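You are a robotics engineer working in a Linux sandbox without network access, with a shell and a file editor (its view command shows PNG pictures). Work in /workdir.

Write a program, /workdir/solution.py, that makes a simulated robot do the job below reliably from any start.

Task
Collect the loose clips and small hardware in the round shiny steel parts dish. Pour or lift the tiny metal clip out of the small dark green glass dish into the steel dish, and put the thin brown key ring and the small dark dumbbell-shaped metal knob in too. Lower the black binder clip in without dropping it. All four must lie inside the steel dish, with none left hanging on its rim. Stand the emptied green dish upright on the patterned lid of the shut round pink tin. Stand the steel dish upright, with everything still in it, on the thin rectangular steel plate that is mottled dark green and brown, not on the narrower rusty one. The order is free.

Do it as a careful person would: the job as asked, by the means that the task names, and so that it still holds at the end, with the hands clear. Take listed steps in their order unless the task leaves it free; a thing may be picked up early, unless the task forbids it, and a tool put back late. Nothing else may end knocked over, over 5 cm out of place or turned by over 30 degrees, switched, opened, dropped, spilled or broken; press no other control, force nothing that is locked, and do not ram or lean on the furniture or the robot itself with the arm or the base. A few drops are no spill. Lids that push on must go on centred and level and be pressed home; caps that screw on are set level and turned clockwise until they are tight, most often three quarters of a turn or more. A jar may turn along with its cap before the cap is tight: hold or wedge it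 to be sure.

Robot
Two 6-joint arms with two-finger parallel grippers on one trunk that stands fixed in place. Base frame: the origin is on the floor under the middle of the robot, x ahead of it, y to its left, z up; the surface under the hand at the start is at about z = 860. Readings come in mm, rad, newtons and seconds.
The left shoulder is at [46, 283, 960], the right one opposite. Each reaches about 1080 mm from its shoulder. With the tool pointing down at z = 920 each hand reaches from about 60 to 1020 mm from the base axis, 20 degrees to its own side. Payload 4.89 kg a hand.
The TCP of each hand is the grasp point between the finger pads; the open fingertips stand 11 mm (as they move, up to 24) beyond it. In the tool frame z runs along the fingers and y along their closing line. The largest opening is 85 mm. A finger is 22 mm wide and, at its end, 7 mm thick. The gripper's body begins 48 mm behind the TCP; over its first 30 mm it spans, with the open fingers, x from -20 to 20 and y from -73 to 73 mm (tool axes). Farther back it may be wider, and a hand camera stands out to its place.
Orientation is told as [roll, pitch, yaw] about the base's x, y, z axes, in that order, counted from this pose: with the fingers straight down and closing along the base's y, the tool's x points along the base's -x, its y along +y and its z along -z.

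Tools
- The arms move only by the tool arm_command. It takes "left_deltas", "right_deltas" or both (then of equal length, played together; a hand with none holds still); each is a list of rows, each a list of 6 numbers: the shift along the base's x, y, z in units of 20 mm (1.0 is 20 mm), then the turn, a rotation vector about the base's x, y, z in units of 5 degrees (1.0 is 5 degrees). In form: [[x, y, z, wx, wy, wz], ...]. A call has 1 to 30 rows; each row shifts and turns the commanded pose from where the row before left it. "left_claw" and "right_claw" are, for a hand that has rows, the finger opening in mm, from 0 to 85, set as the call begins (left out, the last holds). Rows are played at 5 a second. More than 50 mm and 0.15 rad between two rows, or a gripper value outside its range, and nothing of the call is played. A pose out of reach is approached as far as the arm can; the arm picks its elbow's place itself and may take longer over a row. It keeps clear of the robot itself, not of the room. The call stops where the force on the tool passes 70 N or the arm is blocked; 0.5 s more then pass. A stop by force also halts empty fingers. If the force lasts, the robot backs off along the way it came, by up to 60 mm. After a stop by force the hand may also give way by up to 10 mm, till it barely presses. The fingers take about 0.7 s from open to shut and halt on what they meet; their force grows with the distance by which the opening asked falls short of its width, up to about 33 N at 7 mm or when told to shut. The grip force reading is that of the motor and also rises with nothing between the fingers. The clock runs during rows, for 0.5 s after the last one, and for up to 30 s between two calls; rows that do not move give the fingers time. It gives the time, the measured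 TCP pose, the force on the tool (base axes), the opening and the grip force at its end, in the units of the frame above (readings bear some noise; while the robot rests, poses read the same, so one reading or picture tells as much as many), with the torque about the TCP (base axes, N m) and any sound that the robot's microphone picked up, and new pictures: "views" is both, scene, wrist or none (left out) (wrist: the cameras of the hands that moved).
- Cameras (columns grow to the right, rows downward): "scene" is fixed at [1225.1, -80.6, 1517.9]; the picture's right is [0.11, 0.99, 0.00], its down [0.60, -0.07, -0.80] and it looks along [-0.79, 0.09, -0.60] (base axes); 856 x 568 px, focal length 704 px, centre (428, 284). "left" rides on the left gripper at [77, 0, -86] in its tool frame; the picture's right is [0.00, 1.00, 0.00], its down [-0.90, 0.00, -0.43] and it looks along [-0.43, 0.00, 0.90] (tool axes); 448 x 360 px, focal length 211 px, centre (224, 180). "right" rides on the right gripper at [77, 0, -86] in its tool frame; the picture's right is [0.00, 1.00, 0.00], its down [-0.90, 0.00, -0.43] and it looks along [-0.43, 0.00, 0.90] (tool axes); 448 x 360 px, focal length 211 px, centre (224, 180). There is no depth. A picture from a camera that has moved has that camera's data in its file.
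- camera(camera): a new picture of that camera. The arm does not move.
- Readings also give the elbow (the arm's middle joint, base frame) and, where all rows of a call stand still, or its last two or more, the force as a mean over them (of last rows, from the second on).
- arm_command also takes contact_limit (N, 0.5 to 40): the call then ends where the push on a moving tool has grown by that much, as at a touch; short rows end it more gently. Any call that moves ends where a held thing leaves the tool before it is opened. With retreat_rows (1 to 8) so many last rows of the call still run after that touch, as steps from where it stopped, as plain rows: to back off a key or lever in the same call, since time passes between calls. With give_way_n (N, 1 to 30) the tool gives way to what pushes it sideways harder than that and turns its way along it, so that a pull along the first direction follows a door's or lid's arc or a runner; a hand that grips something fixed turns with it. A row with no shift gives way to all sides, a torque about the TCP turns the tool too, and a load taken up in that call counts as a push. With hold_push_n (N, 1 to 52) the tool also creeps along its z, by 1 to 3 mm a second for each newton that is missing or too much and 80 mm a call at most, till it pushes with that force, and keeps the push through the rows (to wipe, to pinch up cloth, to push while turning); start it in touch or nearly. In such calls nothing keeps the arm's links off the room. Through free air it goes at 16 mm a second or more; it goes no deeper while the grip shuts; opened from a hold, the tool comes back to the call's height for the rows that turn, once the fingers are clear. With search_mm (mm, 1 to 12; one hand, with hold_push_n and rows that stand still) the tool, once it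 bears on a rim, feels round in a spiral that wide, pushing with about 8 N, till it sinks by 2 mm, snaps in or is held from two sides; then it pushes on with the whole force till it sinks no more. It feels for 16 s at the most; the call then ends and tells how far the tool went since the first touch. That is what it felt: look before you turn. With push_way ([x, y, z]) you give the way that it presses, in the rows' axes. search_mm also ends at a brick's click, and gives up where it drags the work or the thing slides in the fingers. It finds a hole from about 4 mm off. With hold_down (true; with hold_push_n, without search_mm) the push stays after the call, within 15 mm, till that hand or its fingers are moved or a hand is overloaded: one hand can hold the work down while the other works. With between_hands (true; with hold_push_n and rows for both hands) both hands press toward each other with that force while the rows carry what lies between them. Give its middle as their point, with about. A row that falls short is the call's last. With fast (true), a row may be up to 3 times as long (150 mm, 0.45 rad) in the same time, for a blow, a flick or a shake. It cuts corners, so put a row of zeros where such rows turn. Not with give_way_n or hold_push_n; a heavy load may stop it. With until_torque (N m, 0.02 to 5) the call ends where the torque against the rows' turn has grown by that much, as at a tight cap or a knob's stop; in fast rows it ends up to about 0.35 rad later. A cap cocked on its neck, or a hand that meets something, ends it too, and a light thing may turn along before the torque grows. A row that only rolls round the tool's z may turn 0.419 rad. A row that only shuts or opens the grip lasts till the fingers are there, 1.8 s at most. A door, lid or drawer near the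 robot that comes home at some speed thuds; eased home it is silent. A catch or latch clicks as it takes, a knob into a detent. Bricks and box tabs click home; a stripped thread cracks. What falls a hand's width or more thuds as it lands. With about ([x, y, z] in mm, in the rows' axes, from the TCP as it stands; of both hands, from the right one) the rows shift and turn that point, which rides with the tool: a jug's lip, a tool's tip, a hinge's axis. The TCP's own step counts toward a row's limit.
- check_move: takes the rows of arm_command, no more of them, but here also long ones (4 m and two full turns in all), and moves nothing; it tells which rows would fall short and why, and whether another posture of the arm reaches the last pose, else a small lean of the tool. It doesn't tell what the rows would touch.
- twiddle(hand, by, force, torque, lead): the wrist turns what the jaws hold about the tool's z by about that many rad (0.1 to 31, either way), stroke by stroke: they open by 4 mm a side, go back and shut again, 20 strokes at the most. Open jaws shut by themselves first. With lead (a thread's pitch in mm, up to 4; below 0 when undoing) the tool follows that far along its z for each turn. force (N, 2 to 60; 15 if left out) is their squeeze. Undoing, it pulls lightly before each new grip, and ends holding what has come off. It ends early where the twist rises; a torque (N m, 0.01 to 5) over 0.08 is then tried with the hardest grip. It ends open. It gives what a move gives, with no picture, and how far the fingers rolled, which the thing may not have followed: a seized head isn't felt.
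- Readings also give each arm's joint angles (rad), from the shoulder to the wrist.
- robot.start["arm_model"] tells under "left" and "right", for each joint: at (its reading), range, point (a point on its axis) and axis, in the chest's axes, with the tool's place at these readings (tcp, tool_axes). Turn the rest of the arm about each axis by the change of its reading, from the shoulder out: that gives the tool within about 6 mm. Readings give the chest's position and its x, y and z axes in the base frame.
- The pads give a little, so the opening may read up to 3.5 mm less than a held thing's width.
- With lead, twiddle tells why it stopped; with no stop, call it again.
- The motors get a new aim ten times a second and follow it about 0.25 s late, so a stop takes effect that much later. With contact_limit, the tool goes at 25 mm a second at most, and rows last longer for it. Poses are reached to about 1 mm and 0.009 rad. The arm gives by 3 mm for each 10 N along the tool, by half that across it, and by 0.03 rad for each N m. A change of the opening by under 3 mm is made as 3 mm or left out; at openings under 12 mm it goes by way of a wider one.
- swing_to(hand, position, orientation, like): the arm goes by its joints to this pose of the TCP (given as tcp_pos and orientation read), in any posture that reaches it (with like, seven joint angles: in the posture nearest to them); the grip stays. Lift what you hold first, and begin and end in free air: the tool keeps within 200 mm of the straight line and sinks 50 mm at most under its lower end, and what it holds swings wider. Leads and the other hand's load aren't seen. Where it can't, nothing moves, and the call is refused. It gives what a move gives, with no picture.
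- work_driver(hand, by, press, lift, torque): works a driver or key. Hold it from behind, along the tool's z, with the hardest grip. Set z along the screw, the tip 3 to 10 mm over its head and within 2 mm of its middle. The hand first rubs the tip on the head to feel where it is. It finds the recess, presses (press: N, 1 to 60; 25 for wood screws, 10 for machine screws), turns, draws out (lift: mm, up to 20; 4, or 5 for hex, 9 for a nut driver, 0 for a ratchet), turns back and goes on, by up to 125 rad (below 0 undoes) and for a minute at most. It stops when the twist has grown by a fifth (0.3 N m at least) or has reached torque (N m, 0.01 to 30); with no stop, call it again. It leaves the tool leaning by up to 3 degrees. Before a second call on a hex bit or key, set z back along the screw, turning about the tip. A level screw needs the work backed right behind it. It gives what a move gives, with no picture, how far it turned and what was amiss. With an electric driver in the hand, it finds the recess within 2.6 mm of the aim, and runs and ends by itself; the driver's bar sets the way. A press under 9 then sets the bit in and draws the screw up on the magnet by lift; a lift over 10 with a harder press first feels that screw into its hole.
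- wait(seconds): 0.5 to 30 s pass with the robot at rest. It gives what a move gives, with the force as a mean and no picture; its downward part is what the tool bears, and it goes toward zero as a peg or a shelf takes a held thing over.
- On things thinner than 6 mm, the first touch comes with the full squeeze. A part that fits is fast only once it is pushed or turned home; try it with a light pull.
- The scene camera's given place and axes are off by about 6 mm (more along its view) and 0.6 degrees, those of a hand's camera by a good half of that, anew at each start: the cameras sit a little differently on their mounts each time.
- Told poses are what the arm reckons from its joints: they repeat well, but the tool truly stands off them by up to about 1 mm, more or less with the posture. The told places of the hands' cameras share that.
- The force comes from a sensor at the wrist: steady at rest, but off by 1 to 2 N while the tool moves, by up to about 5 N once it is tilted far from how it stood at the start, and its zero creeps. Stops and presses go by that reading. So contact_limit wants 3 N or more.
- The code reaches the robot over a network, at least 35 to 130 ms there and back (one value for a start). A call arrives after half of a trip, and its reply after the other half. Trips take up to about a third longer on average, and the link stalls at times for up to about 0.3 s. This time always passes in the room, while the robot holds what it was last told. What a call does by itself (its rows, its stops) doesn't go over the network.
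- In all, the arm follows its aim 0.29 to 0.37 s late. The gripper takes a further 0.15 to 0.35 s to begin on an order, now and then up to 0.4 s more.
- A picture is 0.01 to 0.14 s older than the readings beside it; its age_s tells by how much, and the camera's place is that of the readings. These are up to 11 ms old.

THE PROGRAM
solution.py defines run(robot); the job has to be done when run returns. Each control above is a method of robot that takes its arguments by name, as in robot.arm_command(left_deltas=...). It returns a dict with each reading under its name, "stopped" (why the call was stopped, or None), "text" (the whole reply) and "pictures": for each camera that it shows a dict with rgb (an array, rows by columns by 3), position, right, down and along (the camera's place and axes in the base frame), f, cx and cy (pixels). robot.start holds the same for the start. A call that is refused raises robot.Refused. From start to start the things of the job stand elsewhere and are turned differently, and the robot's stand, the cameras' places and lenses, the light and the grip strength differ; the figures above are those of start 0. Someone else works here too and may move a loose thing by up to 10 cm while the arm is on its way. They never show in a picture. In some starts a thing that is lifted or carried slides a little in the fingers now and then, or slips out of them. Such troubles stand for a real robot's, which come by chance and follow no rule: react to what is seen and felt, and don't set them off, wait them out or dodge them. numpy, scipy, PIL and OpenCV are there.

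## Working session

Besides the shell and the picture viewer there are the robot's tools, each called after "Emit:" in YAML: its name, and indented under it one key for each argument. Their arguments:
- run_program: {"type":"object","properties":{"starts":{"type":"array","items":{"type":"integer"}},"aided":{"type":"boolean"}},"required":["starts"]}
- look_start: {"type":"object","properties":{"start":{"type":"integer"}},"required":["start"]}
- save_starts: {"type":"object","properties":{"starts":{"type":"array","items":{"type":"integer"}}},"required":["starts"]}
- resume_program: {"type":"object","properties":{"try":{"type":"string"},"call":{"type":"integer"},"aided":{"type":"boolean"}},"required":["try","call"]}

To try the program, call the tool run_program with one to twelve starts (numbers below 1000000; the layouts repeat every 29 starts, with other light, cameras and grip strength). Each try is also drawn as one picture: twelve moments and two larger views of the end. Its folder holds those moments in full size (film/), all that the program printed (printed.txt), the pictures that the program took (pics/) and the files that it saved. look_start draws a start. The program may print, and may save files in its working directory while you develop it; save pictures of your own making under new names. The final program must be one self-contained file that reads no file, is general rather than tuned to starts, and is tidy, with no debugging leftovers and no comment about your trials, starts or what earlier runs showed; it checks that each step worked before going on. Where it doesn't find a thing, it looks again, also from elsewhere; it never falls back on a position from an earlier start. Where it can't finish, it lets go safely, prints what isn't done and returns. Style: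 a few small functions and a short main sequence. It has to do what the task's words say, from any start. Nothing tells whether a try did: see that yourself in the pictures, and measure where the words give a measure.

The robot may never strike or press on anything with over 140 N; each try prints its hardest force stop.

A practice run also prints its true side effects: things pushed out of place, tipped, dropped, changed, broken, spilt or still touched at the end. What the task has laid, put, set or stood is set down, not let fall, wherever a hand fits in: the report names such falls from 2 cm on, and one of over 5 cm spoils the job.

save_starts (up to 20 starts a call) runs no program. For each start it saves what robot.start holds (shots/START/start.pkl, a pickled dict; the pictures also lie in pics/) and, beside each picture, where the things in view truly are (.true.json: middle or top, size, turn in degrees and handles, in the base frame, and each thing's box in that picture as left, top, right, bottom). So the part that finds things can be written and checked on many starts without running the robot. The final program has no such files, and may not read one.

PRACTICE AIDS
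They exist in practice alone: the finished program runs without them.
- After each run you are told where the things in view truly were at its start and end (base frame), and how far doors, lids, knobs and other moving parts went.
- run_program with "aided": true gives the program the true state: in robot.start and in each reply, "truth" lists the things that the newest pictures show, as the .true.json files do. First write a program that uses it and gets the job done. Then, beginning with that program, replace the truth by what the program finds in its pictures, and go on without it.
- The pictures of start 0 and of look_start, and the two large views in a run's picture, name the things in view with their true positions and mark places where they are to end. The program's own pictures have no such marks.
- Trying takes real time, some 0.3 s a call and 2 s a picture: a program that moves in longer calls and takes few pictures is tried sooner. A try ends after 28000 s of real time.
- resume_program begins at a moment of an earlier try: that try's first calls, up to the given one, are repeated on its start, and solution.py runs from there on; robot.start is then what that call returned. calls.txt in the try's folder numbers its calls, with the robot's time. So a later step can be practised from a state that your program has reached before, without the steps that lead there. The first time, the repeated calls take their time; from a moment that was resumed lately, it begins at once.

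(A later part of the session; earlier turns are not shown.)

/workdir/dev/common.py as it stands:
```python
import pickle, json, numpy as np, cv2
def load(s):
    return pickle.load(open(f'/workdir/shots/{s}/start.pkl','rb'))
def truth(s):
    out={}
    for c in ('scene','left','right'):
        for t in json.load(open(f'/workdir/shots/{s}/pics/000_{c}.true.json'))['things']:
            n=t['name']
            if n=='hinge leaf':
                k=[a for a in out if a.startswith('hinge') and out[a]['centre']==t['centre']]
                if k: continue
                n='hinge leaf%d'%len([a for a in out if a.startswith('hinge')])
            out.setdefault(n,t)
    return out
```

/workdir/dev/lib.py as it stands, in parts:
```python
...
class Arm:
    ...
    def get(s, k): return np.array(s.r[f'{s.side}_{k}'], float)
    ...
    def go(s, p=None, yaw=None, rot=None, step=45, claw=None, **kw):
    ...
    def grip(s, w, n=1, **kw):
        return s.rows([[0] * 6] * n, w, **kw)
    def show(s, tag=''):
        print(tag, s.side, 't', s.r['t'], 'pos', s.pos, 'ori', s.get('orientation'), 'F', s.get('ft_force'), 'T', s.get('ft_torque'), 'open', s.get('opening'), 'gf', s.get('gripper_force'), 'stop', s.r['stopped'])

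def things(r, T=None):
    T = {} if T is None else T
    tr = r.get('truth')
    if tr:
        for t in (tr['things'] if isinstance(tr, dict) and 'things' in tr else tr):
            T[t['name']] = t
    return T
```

```bash
cd /workdir; ls runs/003_start0 runs/003_start0/pics | head -80; head -c 600 runs/003_start0/printed.txt; echo; grep -E '^(key|binder|steel|dark|metal|tin|free|touch)' runs/003_start0/printed.txt | cut -c1-200; head -20 runs/003_start0/calls.txt
```

```text
runs/003_start0:
calls.txt
film
film.png
pics
printed.txt
solution.py

runs/003_start0/pics:
000_left.json
000_left.png
000_right.json
000_right.png
000_scene.json
000_scene.png
001_right.json
001_right.png
002_right.json
002_right.png
003_right.json
003_right.png
004_right.json
004_right.png
006_right.json
006_right.png
009_right.json
009_right.png
010_right.json
010_right.png
012_right.json
012_right.png
013_right.json
013_right.png
014_right.json
014_right.png
017_right.json
017_right.png
019_right.json
019_right.png
022_left.json
022_left.png
024_left.json
024_left.png
025_left.json
025_left.png
026_left.json
026_left.png
028_left.json
028_left.png
031_left.json
031_left.png
032_left.json
032_left.png
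034_left.json
034_left.png
036_left.json
036_left.png
061_right.json
061_right.png
[{'name': 'binder clip', 'centre': [682.0, -239.0, 871.0], 'size': [50.0, 52.0, 19.0], 'yaw': 73.0, 'tilt': 0, 'foot_top_z': [862.0, 880.0]}, {'name': 'steel parts dish', 'centre': [340.0, -30.0, 881.0], 'size': [150.0, 146.0, 42.0], 'yaw': -106.0, 'tilt': 0, 'foot_top_z': [860.0, 902.0]}, {'name': 'metal clip', 'centre': [550.0, 200.0, 868.0], 'size': [14.0, 25.0, 6.0], 'yaw': 90.0, 'tilt': 0, 'foot_top_z': [865.0, 871.0]}, {'name': 'key ring', 'centre': [511.0, -279.0, 864.0], 'size': [57.0, 29.0, 9.0], 'yaw': -36.0, 'tilt': 0, 'foot_top_z': [860.0, 869.0]}, {'name': 'metal knob', 'centre': 
key ring right t 1.3 pos [ 511.3 -279.2 1019.8] ori [0.    0.002 0.   ] F [ 0.1 -0.3  0.2] T [0.05 0.   0.01] open 85.3 gf 0.0 stop None
key ring right t 2.3 pos [ 510.6 -279.2  940.3] ori [0.    0.002 0.   ] F [ 0.5 -0.1  0.7] T [0.02 0.08 0.  ] open 85.3 gf 0.1 stop None
key ring right t 3.4 pos [ 541.6 -278.5  905.4] ori [-0.002 -0.004  0.   ] F [-0.4  0.3 -0.1] T [-0.04 -0.04  0.02] open 85.3 gf 0.1 stop None
key ring right t 6.4 pos [ 510.2 -248.8  905.3] ori [-0.002 -0.003  1.569] F [ 0.5 -0.2  0.3] T [0.02 0.07 0.  ] open 85.3 gf 0.0 stop None
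key ring right t 11.7 pos [ 509.8 -308.2  905. ] ori [ 0.007  0.004 -1.569] F [0.1 0.  0.1] T [-0.02  0.04  0.  ] open 85.3 gf 0.1 stop None
binder clip right t 16.2 pos [ 682.4 -238.5 1020.1] ori [0.    0.002 0.   ] F [ 0.2  0.4 -0.5] T [-0.06  0.03  0.  ] open 85.3 gf 0.0 stop None
binder clip right t 17.3 pos [ 681.5 -239.9  940.1] ori [ 0.002 -0.002  0.   ] F [ 0.3 -0.2  0.8] T [0.03 0.07 0.  ] open 85.3 gf 0.1 stop None
binder clip right t 18.3 pos [ 712.1 -238.8  905.5] ori [ 0.    -0.002  0.   ] F [ 0.  -0.2  0.3] T [ 0.03  0.01 -0.02] open 85.3 gf 0.1 stop None
binder clip right t 21.4 pos [ 682.4 -208.1  904.9] ori [-2.000e-03  1.000e-03  1.569e+00] F [ 0.6 -0.2  0.1] T [0.02 0.09 0.  ] open 85.3 gf 0.1 stop None
binder clip right t 26.6 pos [ 682.3 -268.9  905.1] ori [ 0.004  0.002 -1.571] F [ 0.3  0.3 -0.1] T [-0.06  0.07 -0.01] open 85.3 gf 0.0 stop None
steel parts dish right t 32.3 pos [ 339.2  -30.5 1020. ] ori [-0.002 -0.002 -0.002] F [0.6 0.1 0.1] T [ 0.01  0.1  -0.01] open 85.3 gf 0.1 stop None
steel parts dish right t 33.4 pos [340.1 -30.3 940.1] ori [ 0.002  0.005 -0.002] F [-0.2 -0.5  0.5] T [ 0.07 -0.01  0.02] open 85.3 gf 0.1 stop None
dark green dish left t 38.1 pos [ 549.3  199.7 1020.9] ori [0.002 0.002 0.   ] F [0.6 0.  0.1] T [-0.01  0.09  0.  ] open 85.3 gf 0.0 stop None
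dark green dish left t 39.1 pos [550.5 200.3 939.2] ori [0.    0.002 0.   ] F [ 0.4 -0.1  0.1] T [0.02 0.05 0.01] open 85.3 gf 0.1 stop None
dark green dish left t 40.2 pos [580.6 200.2 904.9] ori [ 0.    -0.002  0.   ] F [-0.1 -0.1  0.3] T [ 0.   -0.03  0.  ] open 85.3 gf 0.2 stop None
dark green dish left t 43.3 pos [549.3 230.  905.7] ori [-0.005 -0.003  1.574] F [0.3 0.2 0. ] T [-0.01  0.02  0.  ] open 85.3 gf 0.1 stop None
dark green dish left t 46.1 pos [549.1 206.3 905.4] ori [7.000e-03 2.000e-03 2.904e+00] F [-0.2 -0.2 -0.3] T [ 0.03 -0.03 -0.01] open 85.3 gf 0.2 stop None
metal knob left t 52.4 pos [ 715.2  151.  1019.7] ori [0.009 0.007 0.007] F [0.1 0.  0. ] T [-0.02  0.01  0.  ] open 85.3 gf 0.0 stop None
metal knob left t 53.5 pos [716.1 150.8 940.5] ori [-0.002 -0.004 -0.002] F [-0.2  0.1  0.1] T [-0.02 -0.04  0.  ] open 85.3 gf 0.0 stop None
tin lid left t 56.9 pos [ 682.6  322.6 1020.5] ori [ 0.002  0.002 -0.002] F [ 0.   0.2 -0.1] T [-0.03 -0.01 -0.01] open 85.3 gf 0.0 stop None
tin lid left t 58.8 pos [681.6 324.1 940.3] ori [ 0.002  0.002 -0.002] F [ 0.1  0.  -0.1] T [ 0.01 -0.02  0.  ] open 85.3 gf 0.1 stop None
free right t 61.9 pos [ 399.7 -299.8  892. ] ori [-0.002 -0.007  0.   ] F [0.  0.1 0.3] T [-0.02  0.01  0.  ] open 85.3 gf 0.1 stop None
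touch 85 right t 65.2 pos [ 399.6 -299.8  870.9] ori [0.    0.004 0.   ] F [ 0.6 -0.2  0.7] T [0.02 0.04 0.02] open 85.3 gf 0.5 stop stopped in row 13 (right hand): the force on the tool changed by as
free right t 67.5 pos [ 399.6 -299.7  892.1] ori [-0.001 -0.004  0.   ] F [ 0.1 -0.1 -0.3] T [0.   0.03 0.  ] open 60.5 gf 0.1 stop None
touch 60 right t 69.8 pos [ 400.3 -300.   878.7] ori [ 0.    -0.004  0.   ] F [0.6 0.1 0.8] T [-0.01  0.07 -0.01] open 60.5 gf 0.2 stop stopped in row 9 (right hand): the force on the tool changed by 
free right t 72.1 pos [ 400.1 -299.9  891.8] ori [0.    0.005 0.   ] F [0.1 0.4 0.1] T [-0.07  0.01  0.  ] open 40.5 gf 0.0 stop None
touch 40 right t 74.1 pos [ 400.4 -299.8  882.2] ori [0.    0.004 0.   ] F [0.5 0.1 0.8] T [-0.01  0.04  0.01] open 40.5 gf 0.2 stop stopped in row 7 (right hand): the force on the tool changed by as 
free right t 76.5 pos [ 399.2 -301.   891.9] ori [ 0.    -0.003  0.   ] F [ 0.  -0.5  0.2] T [ 0.05  0.01 -0.01] open 25.2 gf 0.1 stop None
touch 25 right t 78.3 pos [ 400.2 -299.9  883.7] ori [ 0.    -0.003  0.   ] F [0.4 0.5 0.6] T [-0.1   0.02  0.  ] open 25.2 gf 0.1 stop stopped in row 6 (right hand): the force on the tool changed by 
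free right t 80.6 pos [ 400.3 -299.7  891.9] ori [0.    0.003 0.   ] F [0.1 0.  0.2] T [-0.01  0.02 -0.01] open 12.2 gf 0.0 stop None
touch 12 right t 82.5 pos [ 400.4 -299.9  884.1] ori [0.    0.003 0.   ] F [ 0.1 -0.2  1.2] T [ 0.01 -0.02  0.02] open 12.2 gf 0.0 stop stopped in row 7 (right hand): the force on the tool changed by 
free right t 84.8 pos [ 399.1 -299.6  891.5] ori [ 0.    -0.005  0.   ] F [ 0.5  0.8 -0.2] T [-0.12  0.08  0.  ] open 0.0 gf 24.3 stop None
touch 0 right t 86.7 pos [ 399.7 -299.7  883.7] ori [ 0.    -0.004  0.   ] F [ 0.4 -0.1  0.8] T [0.01 0.03 0.  ] open 0.0 gf 24.4 stop stopped in row 7 (right hand): the force on the tool changed by a
1 1.3 s arm_command
2 2.3 s arm_command
3 3.4 s arm_command
4 6.4 s arm_command
5 11.7 s arm_command
6 14.7 s arm_command
7 16.2 s arm_command
8 17.3 s arm_command
9 18.3 s arm_command
10 21.4 s arm_command
11 26.6 s arm_command
12 29.7 s arm_command
13 32.3 s arm_command
14 33.4 s arm_command
15 34.6 s arm_command
16 36.6 s arm_command
17 38.1 s arm_command
18 39.1 s arm_command
19 40.2 s arm_command
20 43.3 s arm_command
```

```bash
cd /workdir; cat > dev/mont.py <<'EOF'
import sys, cv2, numpy as np, os
def mont(files, out, cols=3, sc=1.0):
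    ims=[]
    for f in files:
        im=cv2.imread(f) if isinstance(f,str) else f
        im=cv2.resize(im,None,fx=sc,fy=sc,interpolation=cv2.INTER_CUBIC if sc>1 else cv2.INTER_AREA)
        if isinstance(f,str): cv2.putText(im,os.path.basename(f)[:-4],(4,14),0,0.5,(0,255,255),1)
        ims.append(im)
    H=max(i.shape[0] for i in ims); W=max(i.shape[1] for i in ims)
    ims=[np.pad(i,((0,H-i.shape[0]),(0,W-i.shape[1]),(0,0))) for i in ims]
    while len(ims)%cols: ims.append(ims[0]*0)
    cv2.imwrite(out,np.vstack([np.hstack(ims[i:i+cols]) for i in range(0,len(ims),cols)]))
if __name__=='__main__':
    mont(sys.argv[4:],sys.argv[1],int(sys.argv[2]),float(sys.argv[3]))
EOF
cd runs/003_start0/pics; python3 ../../../dev/mont.py /workdir/dev/a.png 3 1.3 001_right.png 002_right.png 003_right.png 004_right.png 006_right.png 009_right.png 010_right.png 012_right.png 013_right.png;  python3 ../../../dev/mont.py /workdir/dev/b.png 3 1.3 017_right.png 019_right.png 022_left.png 024_left.png 025_left.png 026_left.png 031_left.png 032_left.png 036_left.png
```

```text
(no output)
```

View /workdir/dev/a.png

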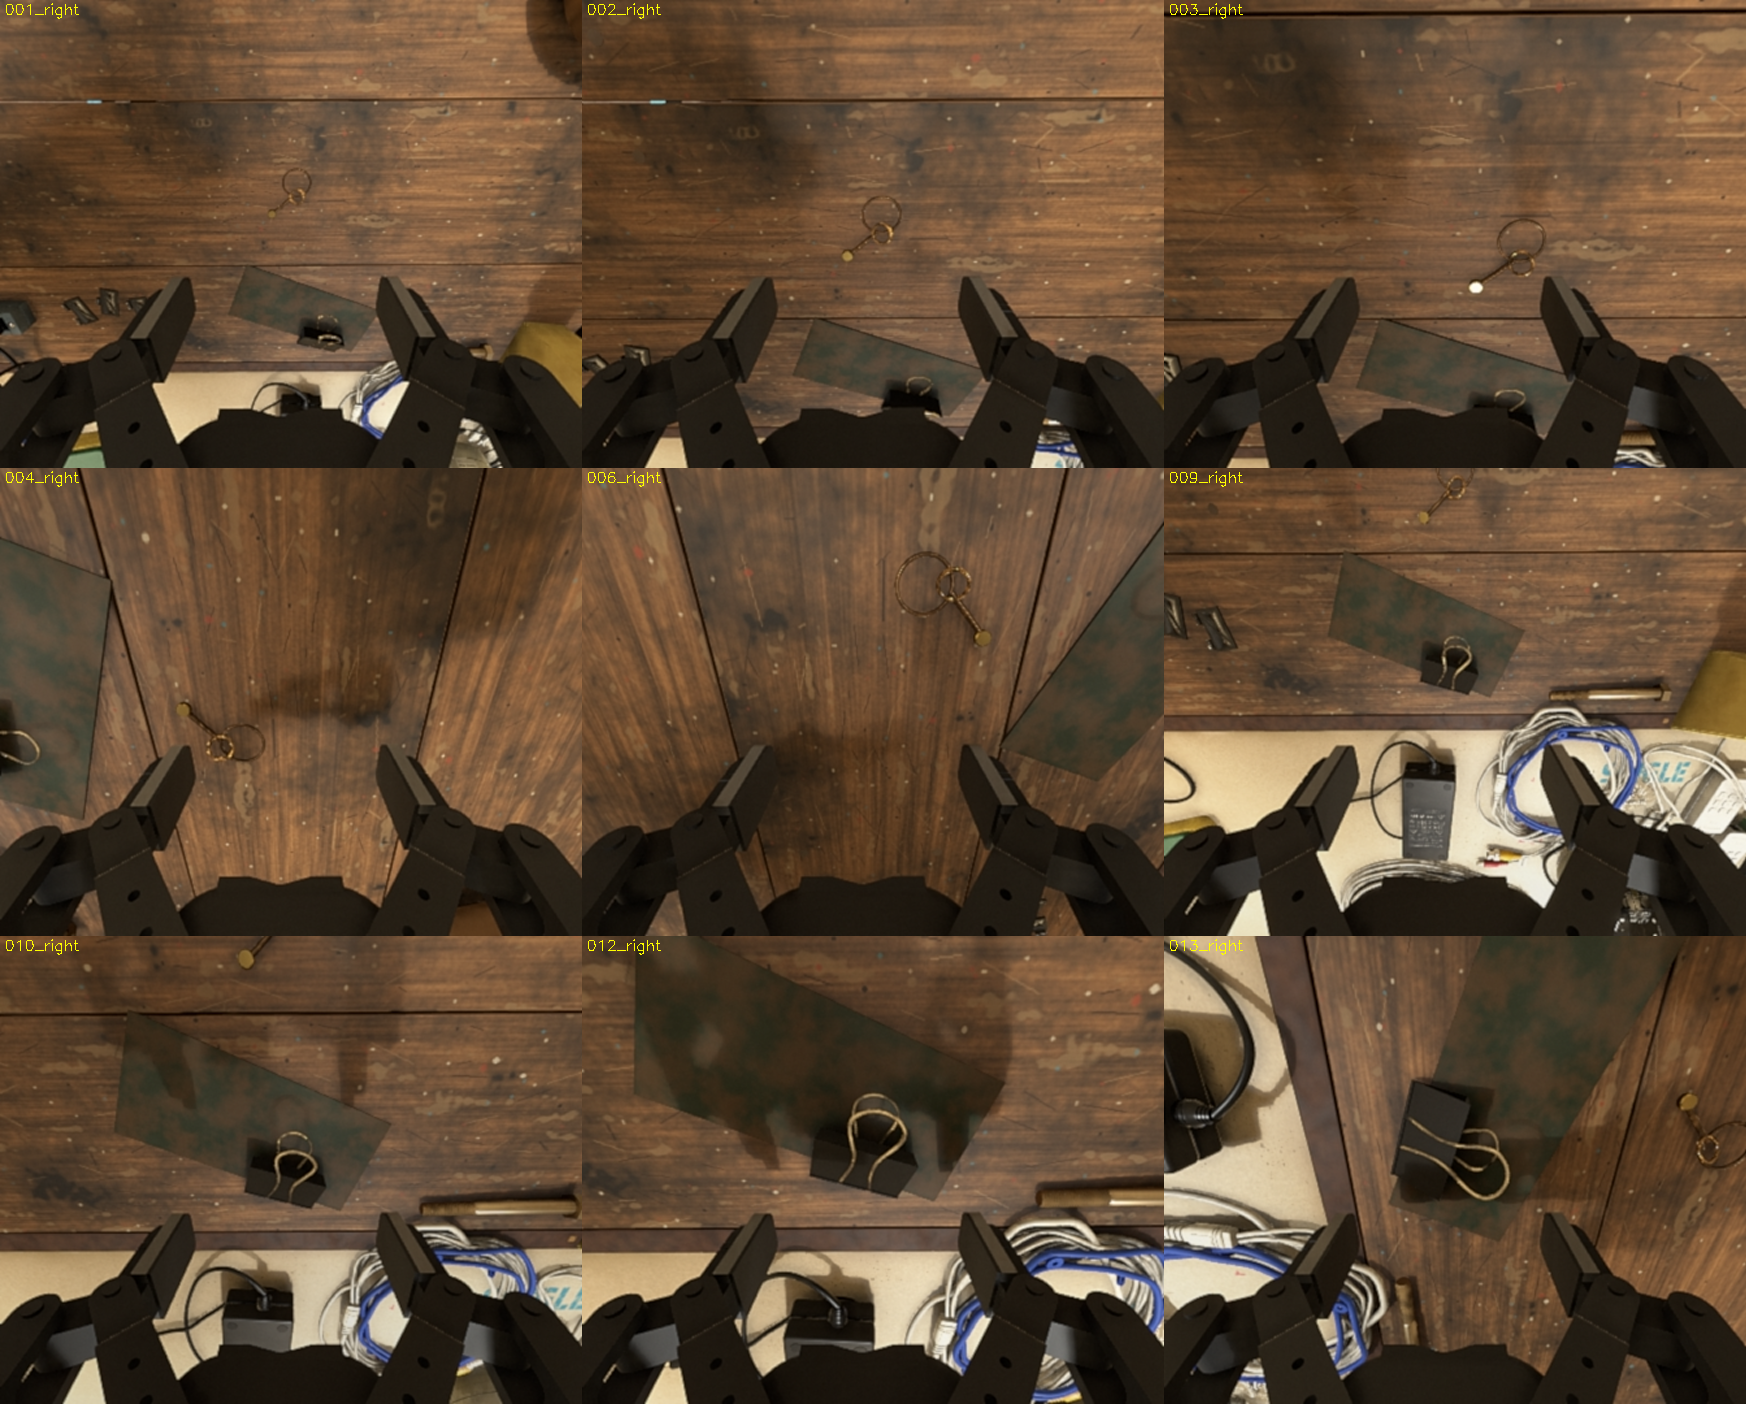

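View /workdir/dev/b.png

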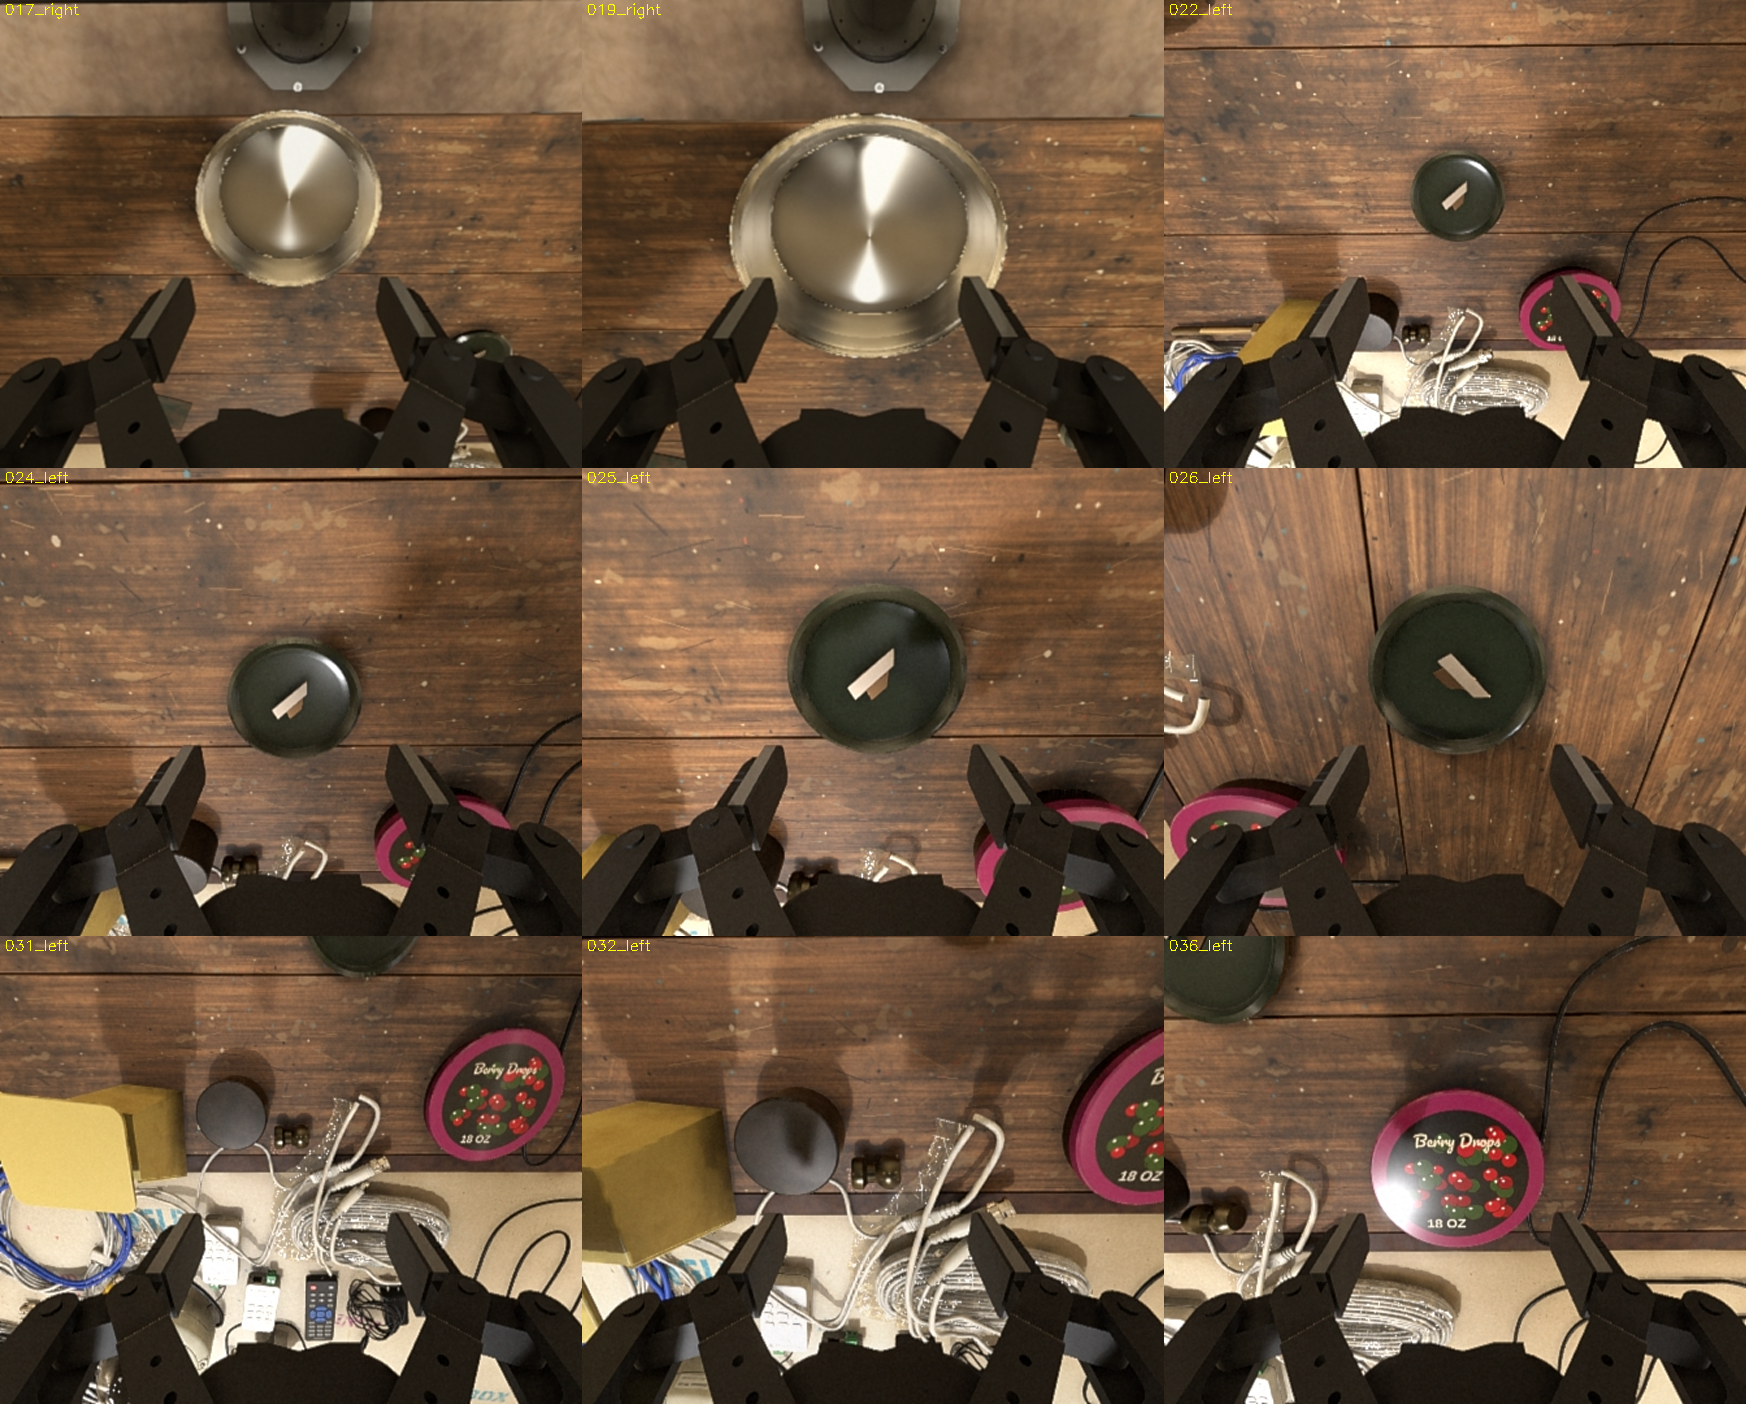

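```bash
cd /workdir; cat >> dev/common.py <<'EOF'
def pic(path):
    p=json.load(open(path+'.json'))
    for k in ('position','right','down','along'): p[k]=np.array(p[k])
    p['rgb']=cv2.imread(path+'.png')[:,:,::-1].copy()
    return p
def project(p,P):
    d=np.asarray(P,float)-p['position']
    z=d@p['along']
    return np.stack([p['cx']+p['f']*(d@p['right'])/z, p['cy']+p['f']*(d@p['down'])/z],-1)
def rect(p,c,z,half,res,interp=cv2.INTER_CUBIC):
    a=np.arange(-half,half+1e-6,res)
    X,Y=np.meshgrid(c[0]+a,c[1]+a,indexing='ij')
    uv=project(p,np.stack([X,Y,X*0+z],-1)).astype(np.float32)-0.5
    return cv2.remap(p['rgb'],uv[...,0],uv[...,1],interp)
def grid(im,half,res,step=10):
    im=np.ascontiguousarray(im)
    n=im.shape[0]
    for k in np.arange(-(half//step)*step,half+1,step):
        i=int(round((k+half)/res))
        for j in np.arange(-(half//step)*step,half+1,step):
            jj=int(round((j+half)/res))
            cv2.circle(im,(jj,i),1 if (k or j) else 3,(0,255,255),-1)
    return im
EOF
cd dev; python3 -c "
from common import *; from mont import mont
P='/workdir/runs/003_start0/pics/'
ims=[]
for f,c,z in [('003_right',(548,-243),861),('004_right',(548,-243),861),('006_right',(548,-243),861),('012_right',(682,-239),875),('013_right',(682,-239),875),('014_right',(682,-239),875),('025_left',(550,200),871),('026_left',(550,200),871),('028_left',(550,200),871),('031_left',(716,151),871),('032_left',(716,151),871),('036_left',(716,151),871)]:
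    im=rect(pic(P+f),c,z,50,0.22)
    im=(255*(im/255.)**0.7).astype(np.uint8)
    ims.append(grid(im,50,0.22)[:,:,::-1])
mont(ims,'a.png',3)
"
```

```text
(no output)
```

View /workdir/dev/a.png

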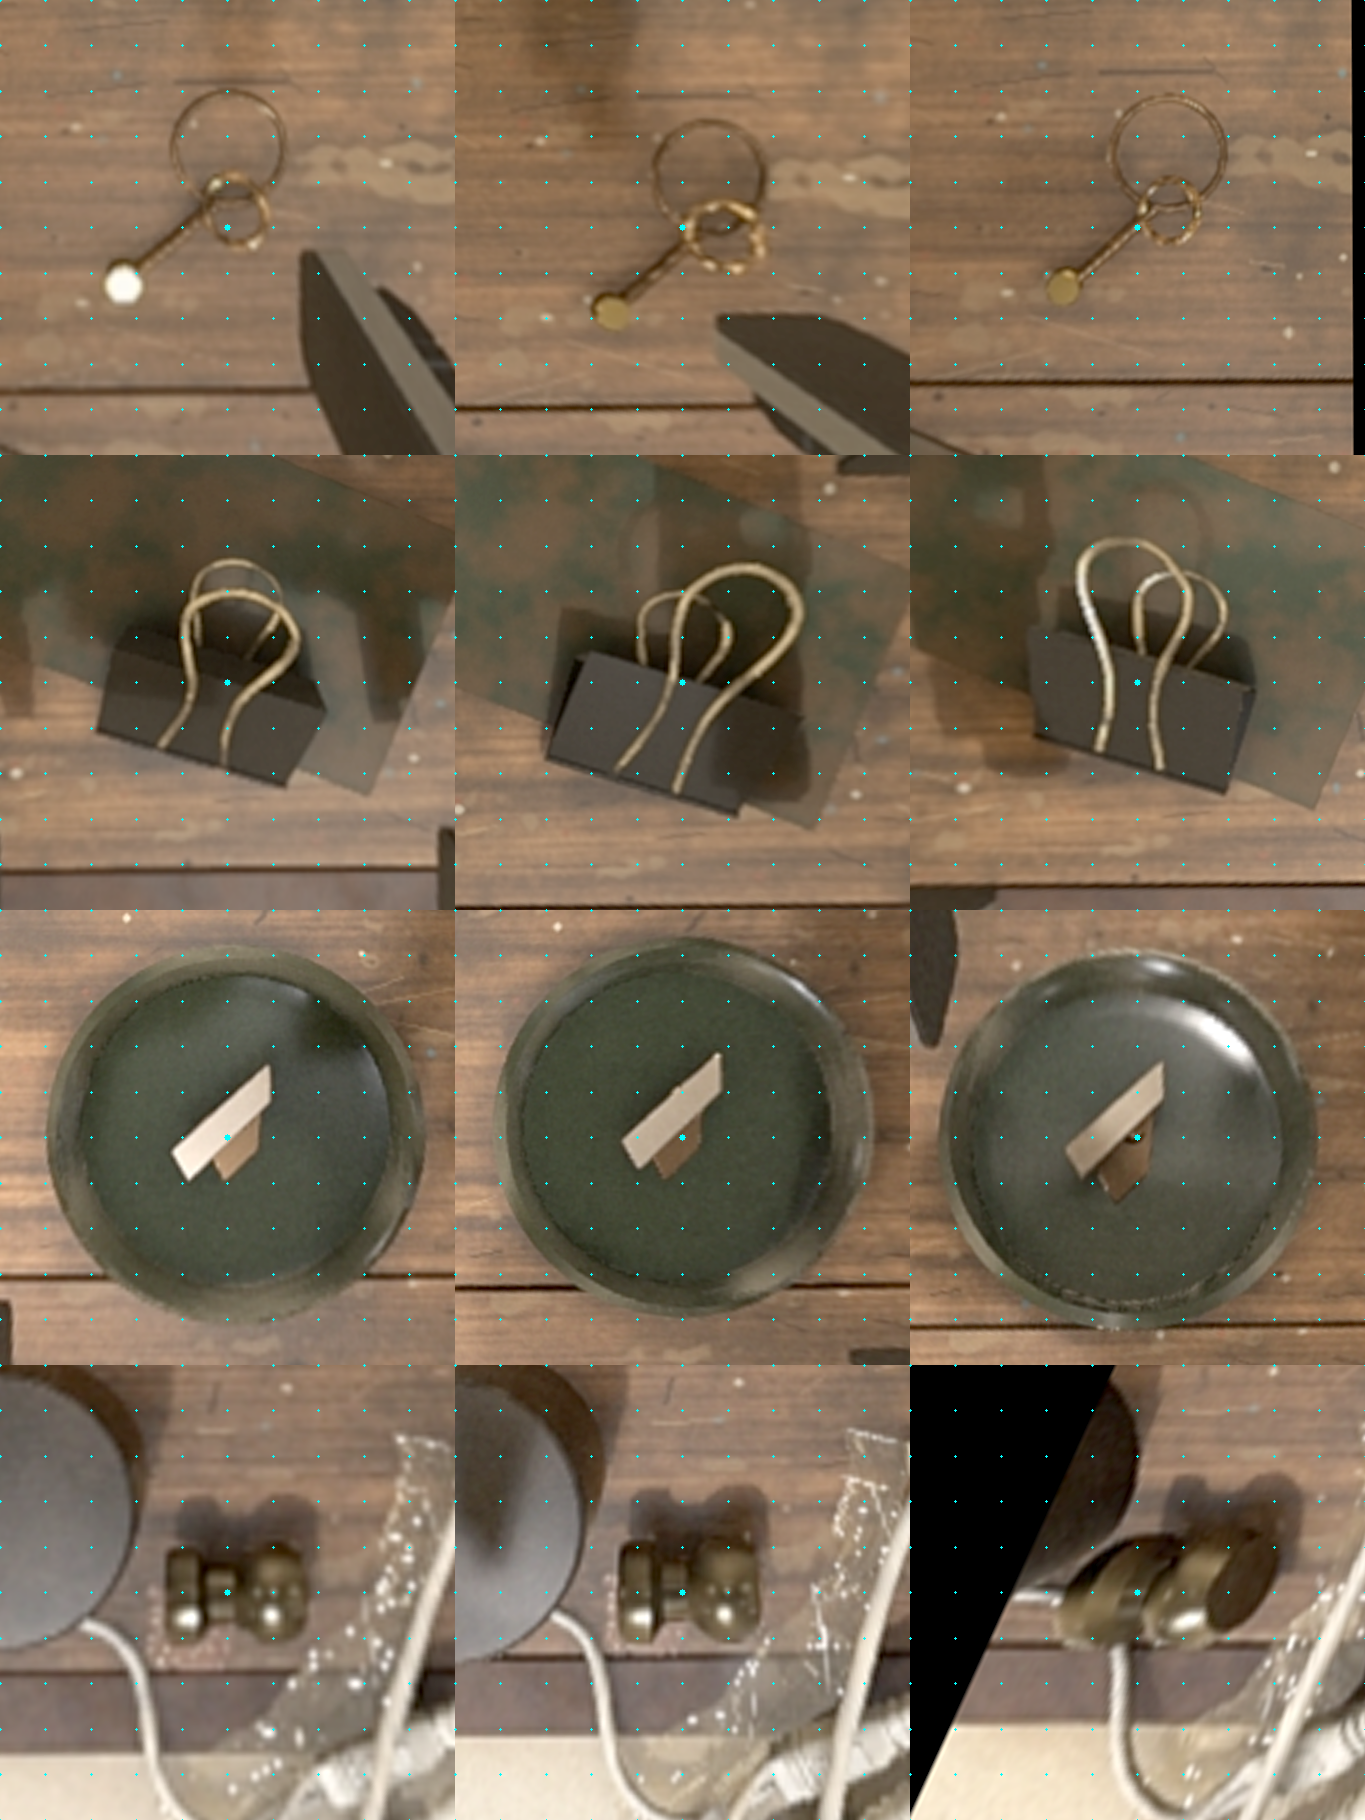

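```bash
cd /workdir; cat >> dev/lib.py <<'EOF'

def ext(w):
    return float(np.interp(w, [0, 12, 25, 40, 60, 85], [23.7, 24.1, 23.7, 22.2, 18.7, 11]))
def tool(yaw, lean=0):
    return Rot.from_euler('z', yaw, degrees=True) * Rot.from_euler('x', lean, degrees=True)
def tp(T, n):
    t = T[n]; print('    ', n, t['centre'], 'yaw', t.get('yaw'), 'tilt', t.get('tilt'), t.get('foot_top_z'))
EOF
cat > dev/e2.py <<'EOF'
def run(robot):
    T = things(robot.start)
    L, R = Arm(robot, 'left'), Arm(robot, 'right')
    c = np.array(T['dark green dish']['centre'])
    L.go([c[0], c[1], 980], 0, views='wrist'); things(L.r, T)
    c = np.array(T['dark green dish']['centre'])
    R.go([c[0]-40, c[1]-200, 1050], 0)
    R.go([c[0]-40, c[1]-200, 1050], 0)
    R.go([500, -300, 1050], 0)
    # radial probe of the green dish
    L.grip(0)
    for r in (22, 26, 30, 32, 34, 36, 38, 40, 42, 44, 48, 52):
        L.go([c[0], c[1] + r - 3, 902], 0)
        L.go([c[0], c[1] + r - 3, 880], 0, step=1.5, contact_limit=3, views='wrist' if r in (36, 52) else 'none'); L.show('probe %d' % r)
        L.go(L.pos + [0, 0, 15])
    things(L.r, T)
    for lean in (0, 15, 30, 45):
        L.go([c[0], c[1], 960], 0, claw=30, views='wrist'); things(L.r, T); tp(T, 'dark green dish')
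        c = np.array(T['dark green dish']['centre'])
        rot = tool(0, -lean)
        ax = rot.apply([0, 0, -1.])
        tip = np.array([c[0], c[1] + 38, 866.0])
        p = tip - ax * 24
        L.go(p + [0, 0, 30], rot=rot, claw=22)
        L.go(p - [0, 0, 8], rot=rot, step=2, contact_limit=3); L.show('down %d' % lean)
        L.go(L.pos + [0, 0, 0.8], rot=rot)
        L.grip(0, 3, views='wrist'); L.show('shut'); things(L.r, T); tp(T, 'dark green dish')
        p = L.pos
        L.go(p + [0, 0, 30], rot=rot, step=5)
        L.grip(0, 4, views='both'); L.show('lifted'); things(L.r, T); tp(T, 'dark green dish')
        L.go(p, rot=rot, step=3, contact_limit=4); L.show('set')
        L.grip(22, 3)
        L.go(L.pos + [0, 0, 40], rot=rot, step=10)
    L.go([550, 350, 1050], 0)
    c = np.array(T['steel parts dish']['centre'])
    for lean in (0, 8, 16):
        R.go([c[0], c[1], 1000], 0, claw=30, views='wrist'); things(R.r, T); tp(T, 'steel parts dish')
        c = np.array(T['steel parts dish']['centre'])
        rot = tool(0, lean)
        ax = rot.apply([0, 0, -1.])
        tip = np.array([c[0], c[1] - 67, 874.0])
        p = tip - ax * 24
        R.go(p - ax * 50, rot=rot, claw=30)
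        R.go(p, rot=rot, step=4, contact_limit=4); R.show('down %d' % lean)
        R.grip(0, 3, views='wrist'); R.show('shut'); things(R.r, T); tp(T, 'steel parts dish')
        p = R.pos
        R.go(p + [0, 0, 30], rot=rot, step=5)
        R.grip(0, 4, views='both'); R.show('lifted'); things(R.r, T); tp(T, 'steel parts dish')
        R.go(p, rot=rot, step=3, contact_limit=6); R.show('set')
        R.grip(30, 3)
        R.go(R.pos - ax * 50, rot=rot, step=10)
EOF
cat dev/lib.py dev/e2.py > solution.py
```

```text
(no output)
```

Emit:
run_program:
  starts: [4]
  aided: true

```text
start 4: the program ran to its end; ended at 193 s after 109 calls; force stops 0; side effects: none; picture: runs/004_start4/film.png
truly, at the start (base frame, mm): binder clip middle [504.0, -281.0, 871.0], turned 86.0 degrees; steel parts dish middle [372.0, 43.0, 881.0], turned -124.0 degrees; metal clip middle [550.0, 200.0, 868.0], turned 90.0 degrees; key ring middle [431.0, -107.0, 864.0], turned -180.0 degrees; metal knob middle [716.0, 151.0, 871.0], turned 90.0 degrees; dark green dish middle [550.0, 200.0, 866.0], turned 90.0 degrees; tin lid middle [682.0, 323.0, 876.0], turned 90.0 degrees; green steel plate middle [482.0, -311.0, 861.0], turned 75.0 degrees; clip handle middle [516.0, -282.0, 873.0], turned to -0.0 degrees (shut 0.0, open 32.0); clip jaw middle [547.0, 197.0, 872.0], turned to -0.0 degrees (shut 0.0, open 25.0); scale pan middle [695.0, 25.0, 972.0], slid to 0.0 (shut 0.0, open 20.0); long bolt middle [711.0, -87.0, 868.0], turned 90.0 degrees; round steel block middle [692.0, 101.0, 877.0], turned 90.0 degrees; round tin middle [682.0, 323.0, 869.0], turned 90.0 degrees; spring scale middle [716.0, 23.0, 904.0], turned 84.0 degrees; thin white lead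 middle [777.0, -106.0, 868.0]
truly, at the end (base frame, mm): binder clip middle [504.0, -281.0, 871.0], turned 86.0 degrees; steel parts dish middle [375.0, 17.0, 881.0], turned -128.0 degrees; metal clip middle [549.0, 170.0, 868.0], turned 89.0 degrees; key ring middle [431.0, -107.0, 864.0], turned -180.0 degrees; metal knob middle [716.0, 151.0, 871.0], turned 90.0 degrees; dark green dish middle [550.0, 191.0, 866.0], turned 88.0 degrees; tin lid middle [682.0, 323.0, 876.0], turned 90.0 degrees; green steel plate middle [482.0, -311.0, 861.0], turned 75.0 degrees; black power test lead middle [629.0, 482.0, 883.0]; round tin middle [682.0, 323.0, 869.0], turned 90.0 degrees; clip jaw middle [546.0, 167.0, 872.0], turned to -0.0 degrees (shut 0.0, open 25.0); clip handle middle [516.0, -282.0, 873.0], turned to -0.0 degrees (shut 0.0, open 32.0); scale pan middle [695.0, 25.0, 972.0], slid to 0.0 (shut 0.0, open 20.0); round steel block middle [692.0, 101.0, 877.0], turned 90.0 degrees; wrapped cable hank middle [779.0, 225.0, 882.0], turned 90.0 degrees; spring scale middle [716.0, 23.0, 904.0], turned 84.0 degrees
truly, parts that move: clip handle turns from 0 (shut) to 32 (open) degrees: -0 at the start, -0 to -0 on the way, -0 at the end; clip jaw turns from 0 (shut) to 25 (open) degrees: -0 at the start, -0 to -0 on the way, -0 at the end; scale pan slides from 0 (shut) to 20 (open) mm: 0 at the start, 0 to 0 on the way, 0 at the end
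82 0.06 0.33] open 10.5 gf 35.3 stop None
     steel parts dish [374.0, 44.0, 882.0] yaw -126.0 tilt 1 [859.0, 905.0]
lifted right t 153.1 pos [372.6 -23.4 929.8] ori [-0.007 -0.002 -0.009] F [-0.3  2.5  5.3] T [0.75 0.09 0.08] open 3.3 gf 31.8 stop None
     steel parts dish [376.0, 38.0, 893.0] yaw -130.0 tilt 18 [841.0, 944.0]
set right t 154.3 pos [372.7 -23.4 930.2] ori [-0.005  0.    -0.007] F [0.3 1.8 2.9] T [0.52 0.05 0.03] open 3.3 gf 31.8 stop stopped in row 3 (right hand): the force on the tool changed by as much as was asked; the commanded pose now lies on the row's line, as far along as the tool got
     steel parts dish [375.0, 30.0, 881.0] yaw -129.0 tilt 0 [860.0, 902.0]
down 8 right t 163.7 pos [374.5 -39.9 896.8] ori [ 0.138 -0.005  0.003] F [-0.2  0.1  0.8] T [-0.04  0.    0.  ] open 30.0 gf 0.0 stop None
shut right t 165.7 pos [375.8 -38.9 900.8] ori [ 0.171 -0.007  0.004] F [-0.3  1.8  7.7] T [ 0.85  0.02 -0.02] open 6.0 gf 34.4 stop None
     steel parts dish [375.0, 29.0, 882.0] yaw -128.0 tilt 2 [858.0, 907.0]
lifted right t 169.2 pos [374.4 -39.6 927.5] ori [ 0.105  0.    -0.004] F [-0.1  0.4 -2.1] T [-0.25  0.   -0.01] open 2.7 gf 31.3 stop None
     steel parts dish [374.0, 25.0, 896.0] yaw -129.0 tilt 14 [851.0, 941.0]
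set right t 171.0 pos [376.  -39.5 916.8] ori [ 0.131  0.003 -0.002] F [ 0.   1.  -0.6] T [-0.14 -0.03 -0.01] open 2.7 gf 31.5 stop stopped in row 6 (right hand): the force on the tool changed by as much as was asked; the commanded pose now lies on the row's line, as far along as the tool got
     steel parts dish [375.0, 21.0, 881.0] yaw -129.0 tilt 0 [860.0, 902.0]
down 16 right t 180.7 pos [374.4 -52.4 897.3] ori [ 0.274 -0.004  0.   ] F [-0.5 -0.1  1.4] T [-0.02 -0.06 -0.01] open 30.0 gf 0.1 stop None
shut right t 182.6 pos [374.5 -51.6 899. ] ori [ 0.293 -0.005  0.   ] F [-1.   0.9  4.4] T [ 0.46 -0.14 -0.06] open 3.3 gf 30.8 stop None
     steel parts dish [375.0, 18.0, 882.0] yaw -128.0 tilt 1 [859.0, 904.0]
lifted right t 186.2 pos [374.2 -52.3 927.4] ori [ 0.26  -0.002  0.   ] F [-0.9  0.4 -2.4] T [-0.26 -0.12 -0.05] open 2.7 gf 31.1 stop None
     steel parts dish [375.0, 16.0, 905.0] yaw -129.0 tilt 5 [875.0, 935.0]
set right t 189.1 pos [374.6 -51.9 901.2] ori [0.286 0.001 0.   ] F [-1.3  0.6  0.1] T [-0.19 -0.2  -0.06] open 2.7 gf 30.7 stop stopped in row 10 (right hand): the force on the tool changed by as much as was asked; the commanded pose now lies on the row's line, as far along as the tool got
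```

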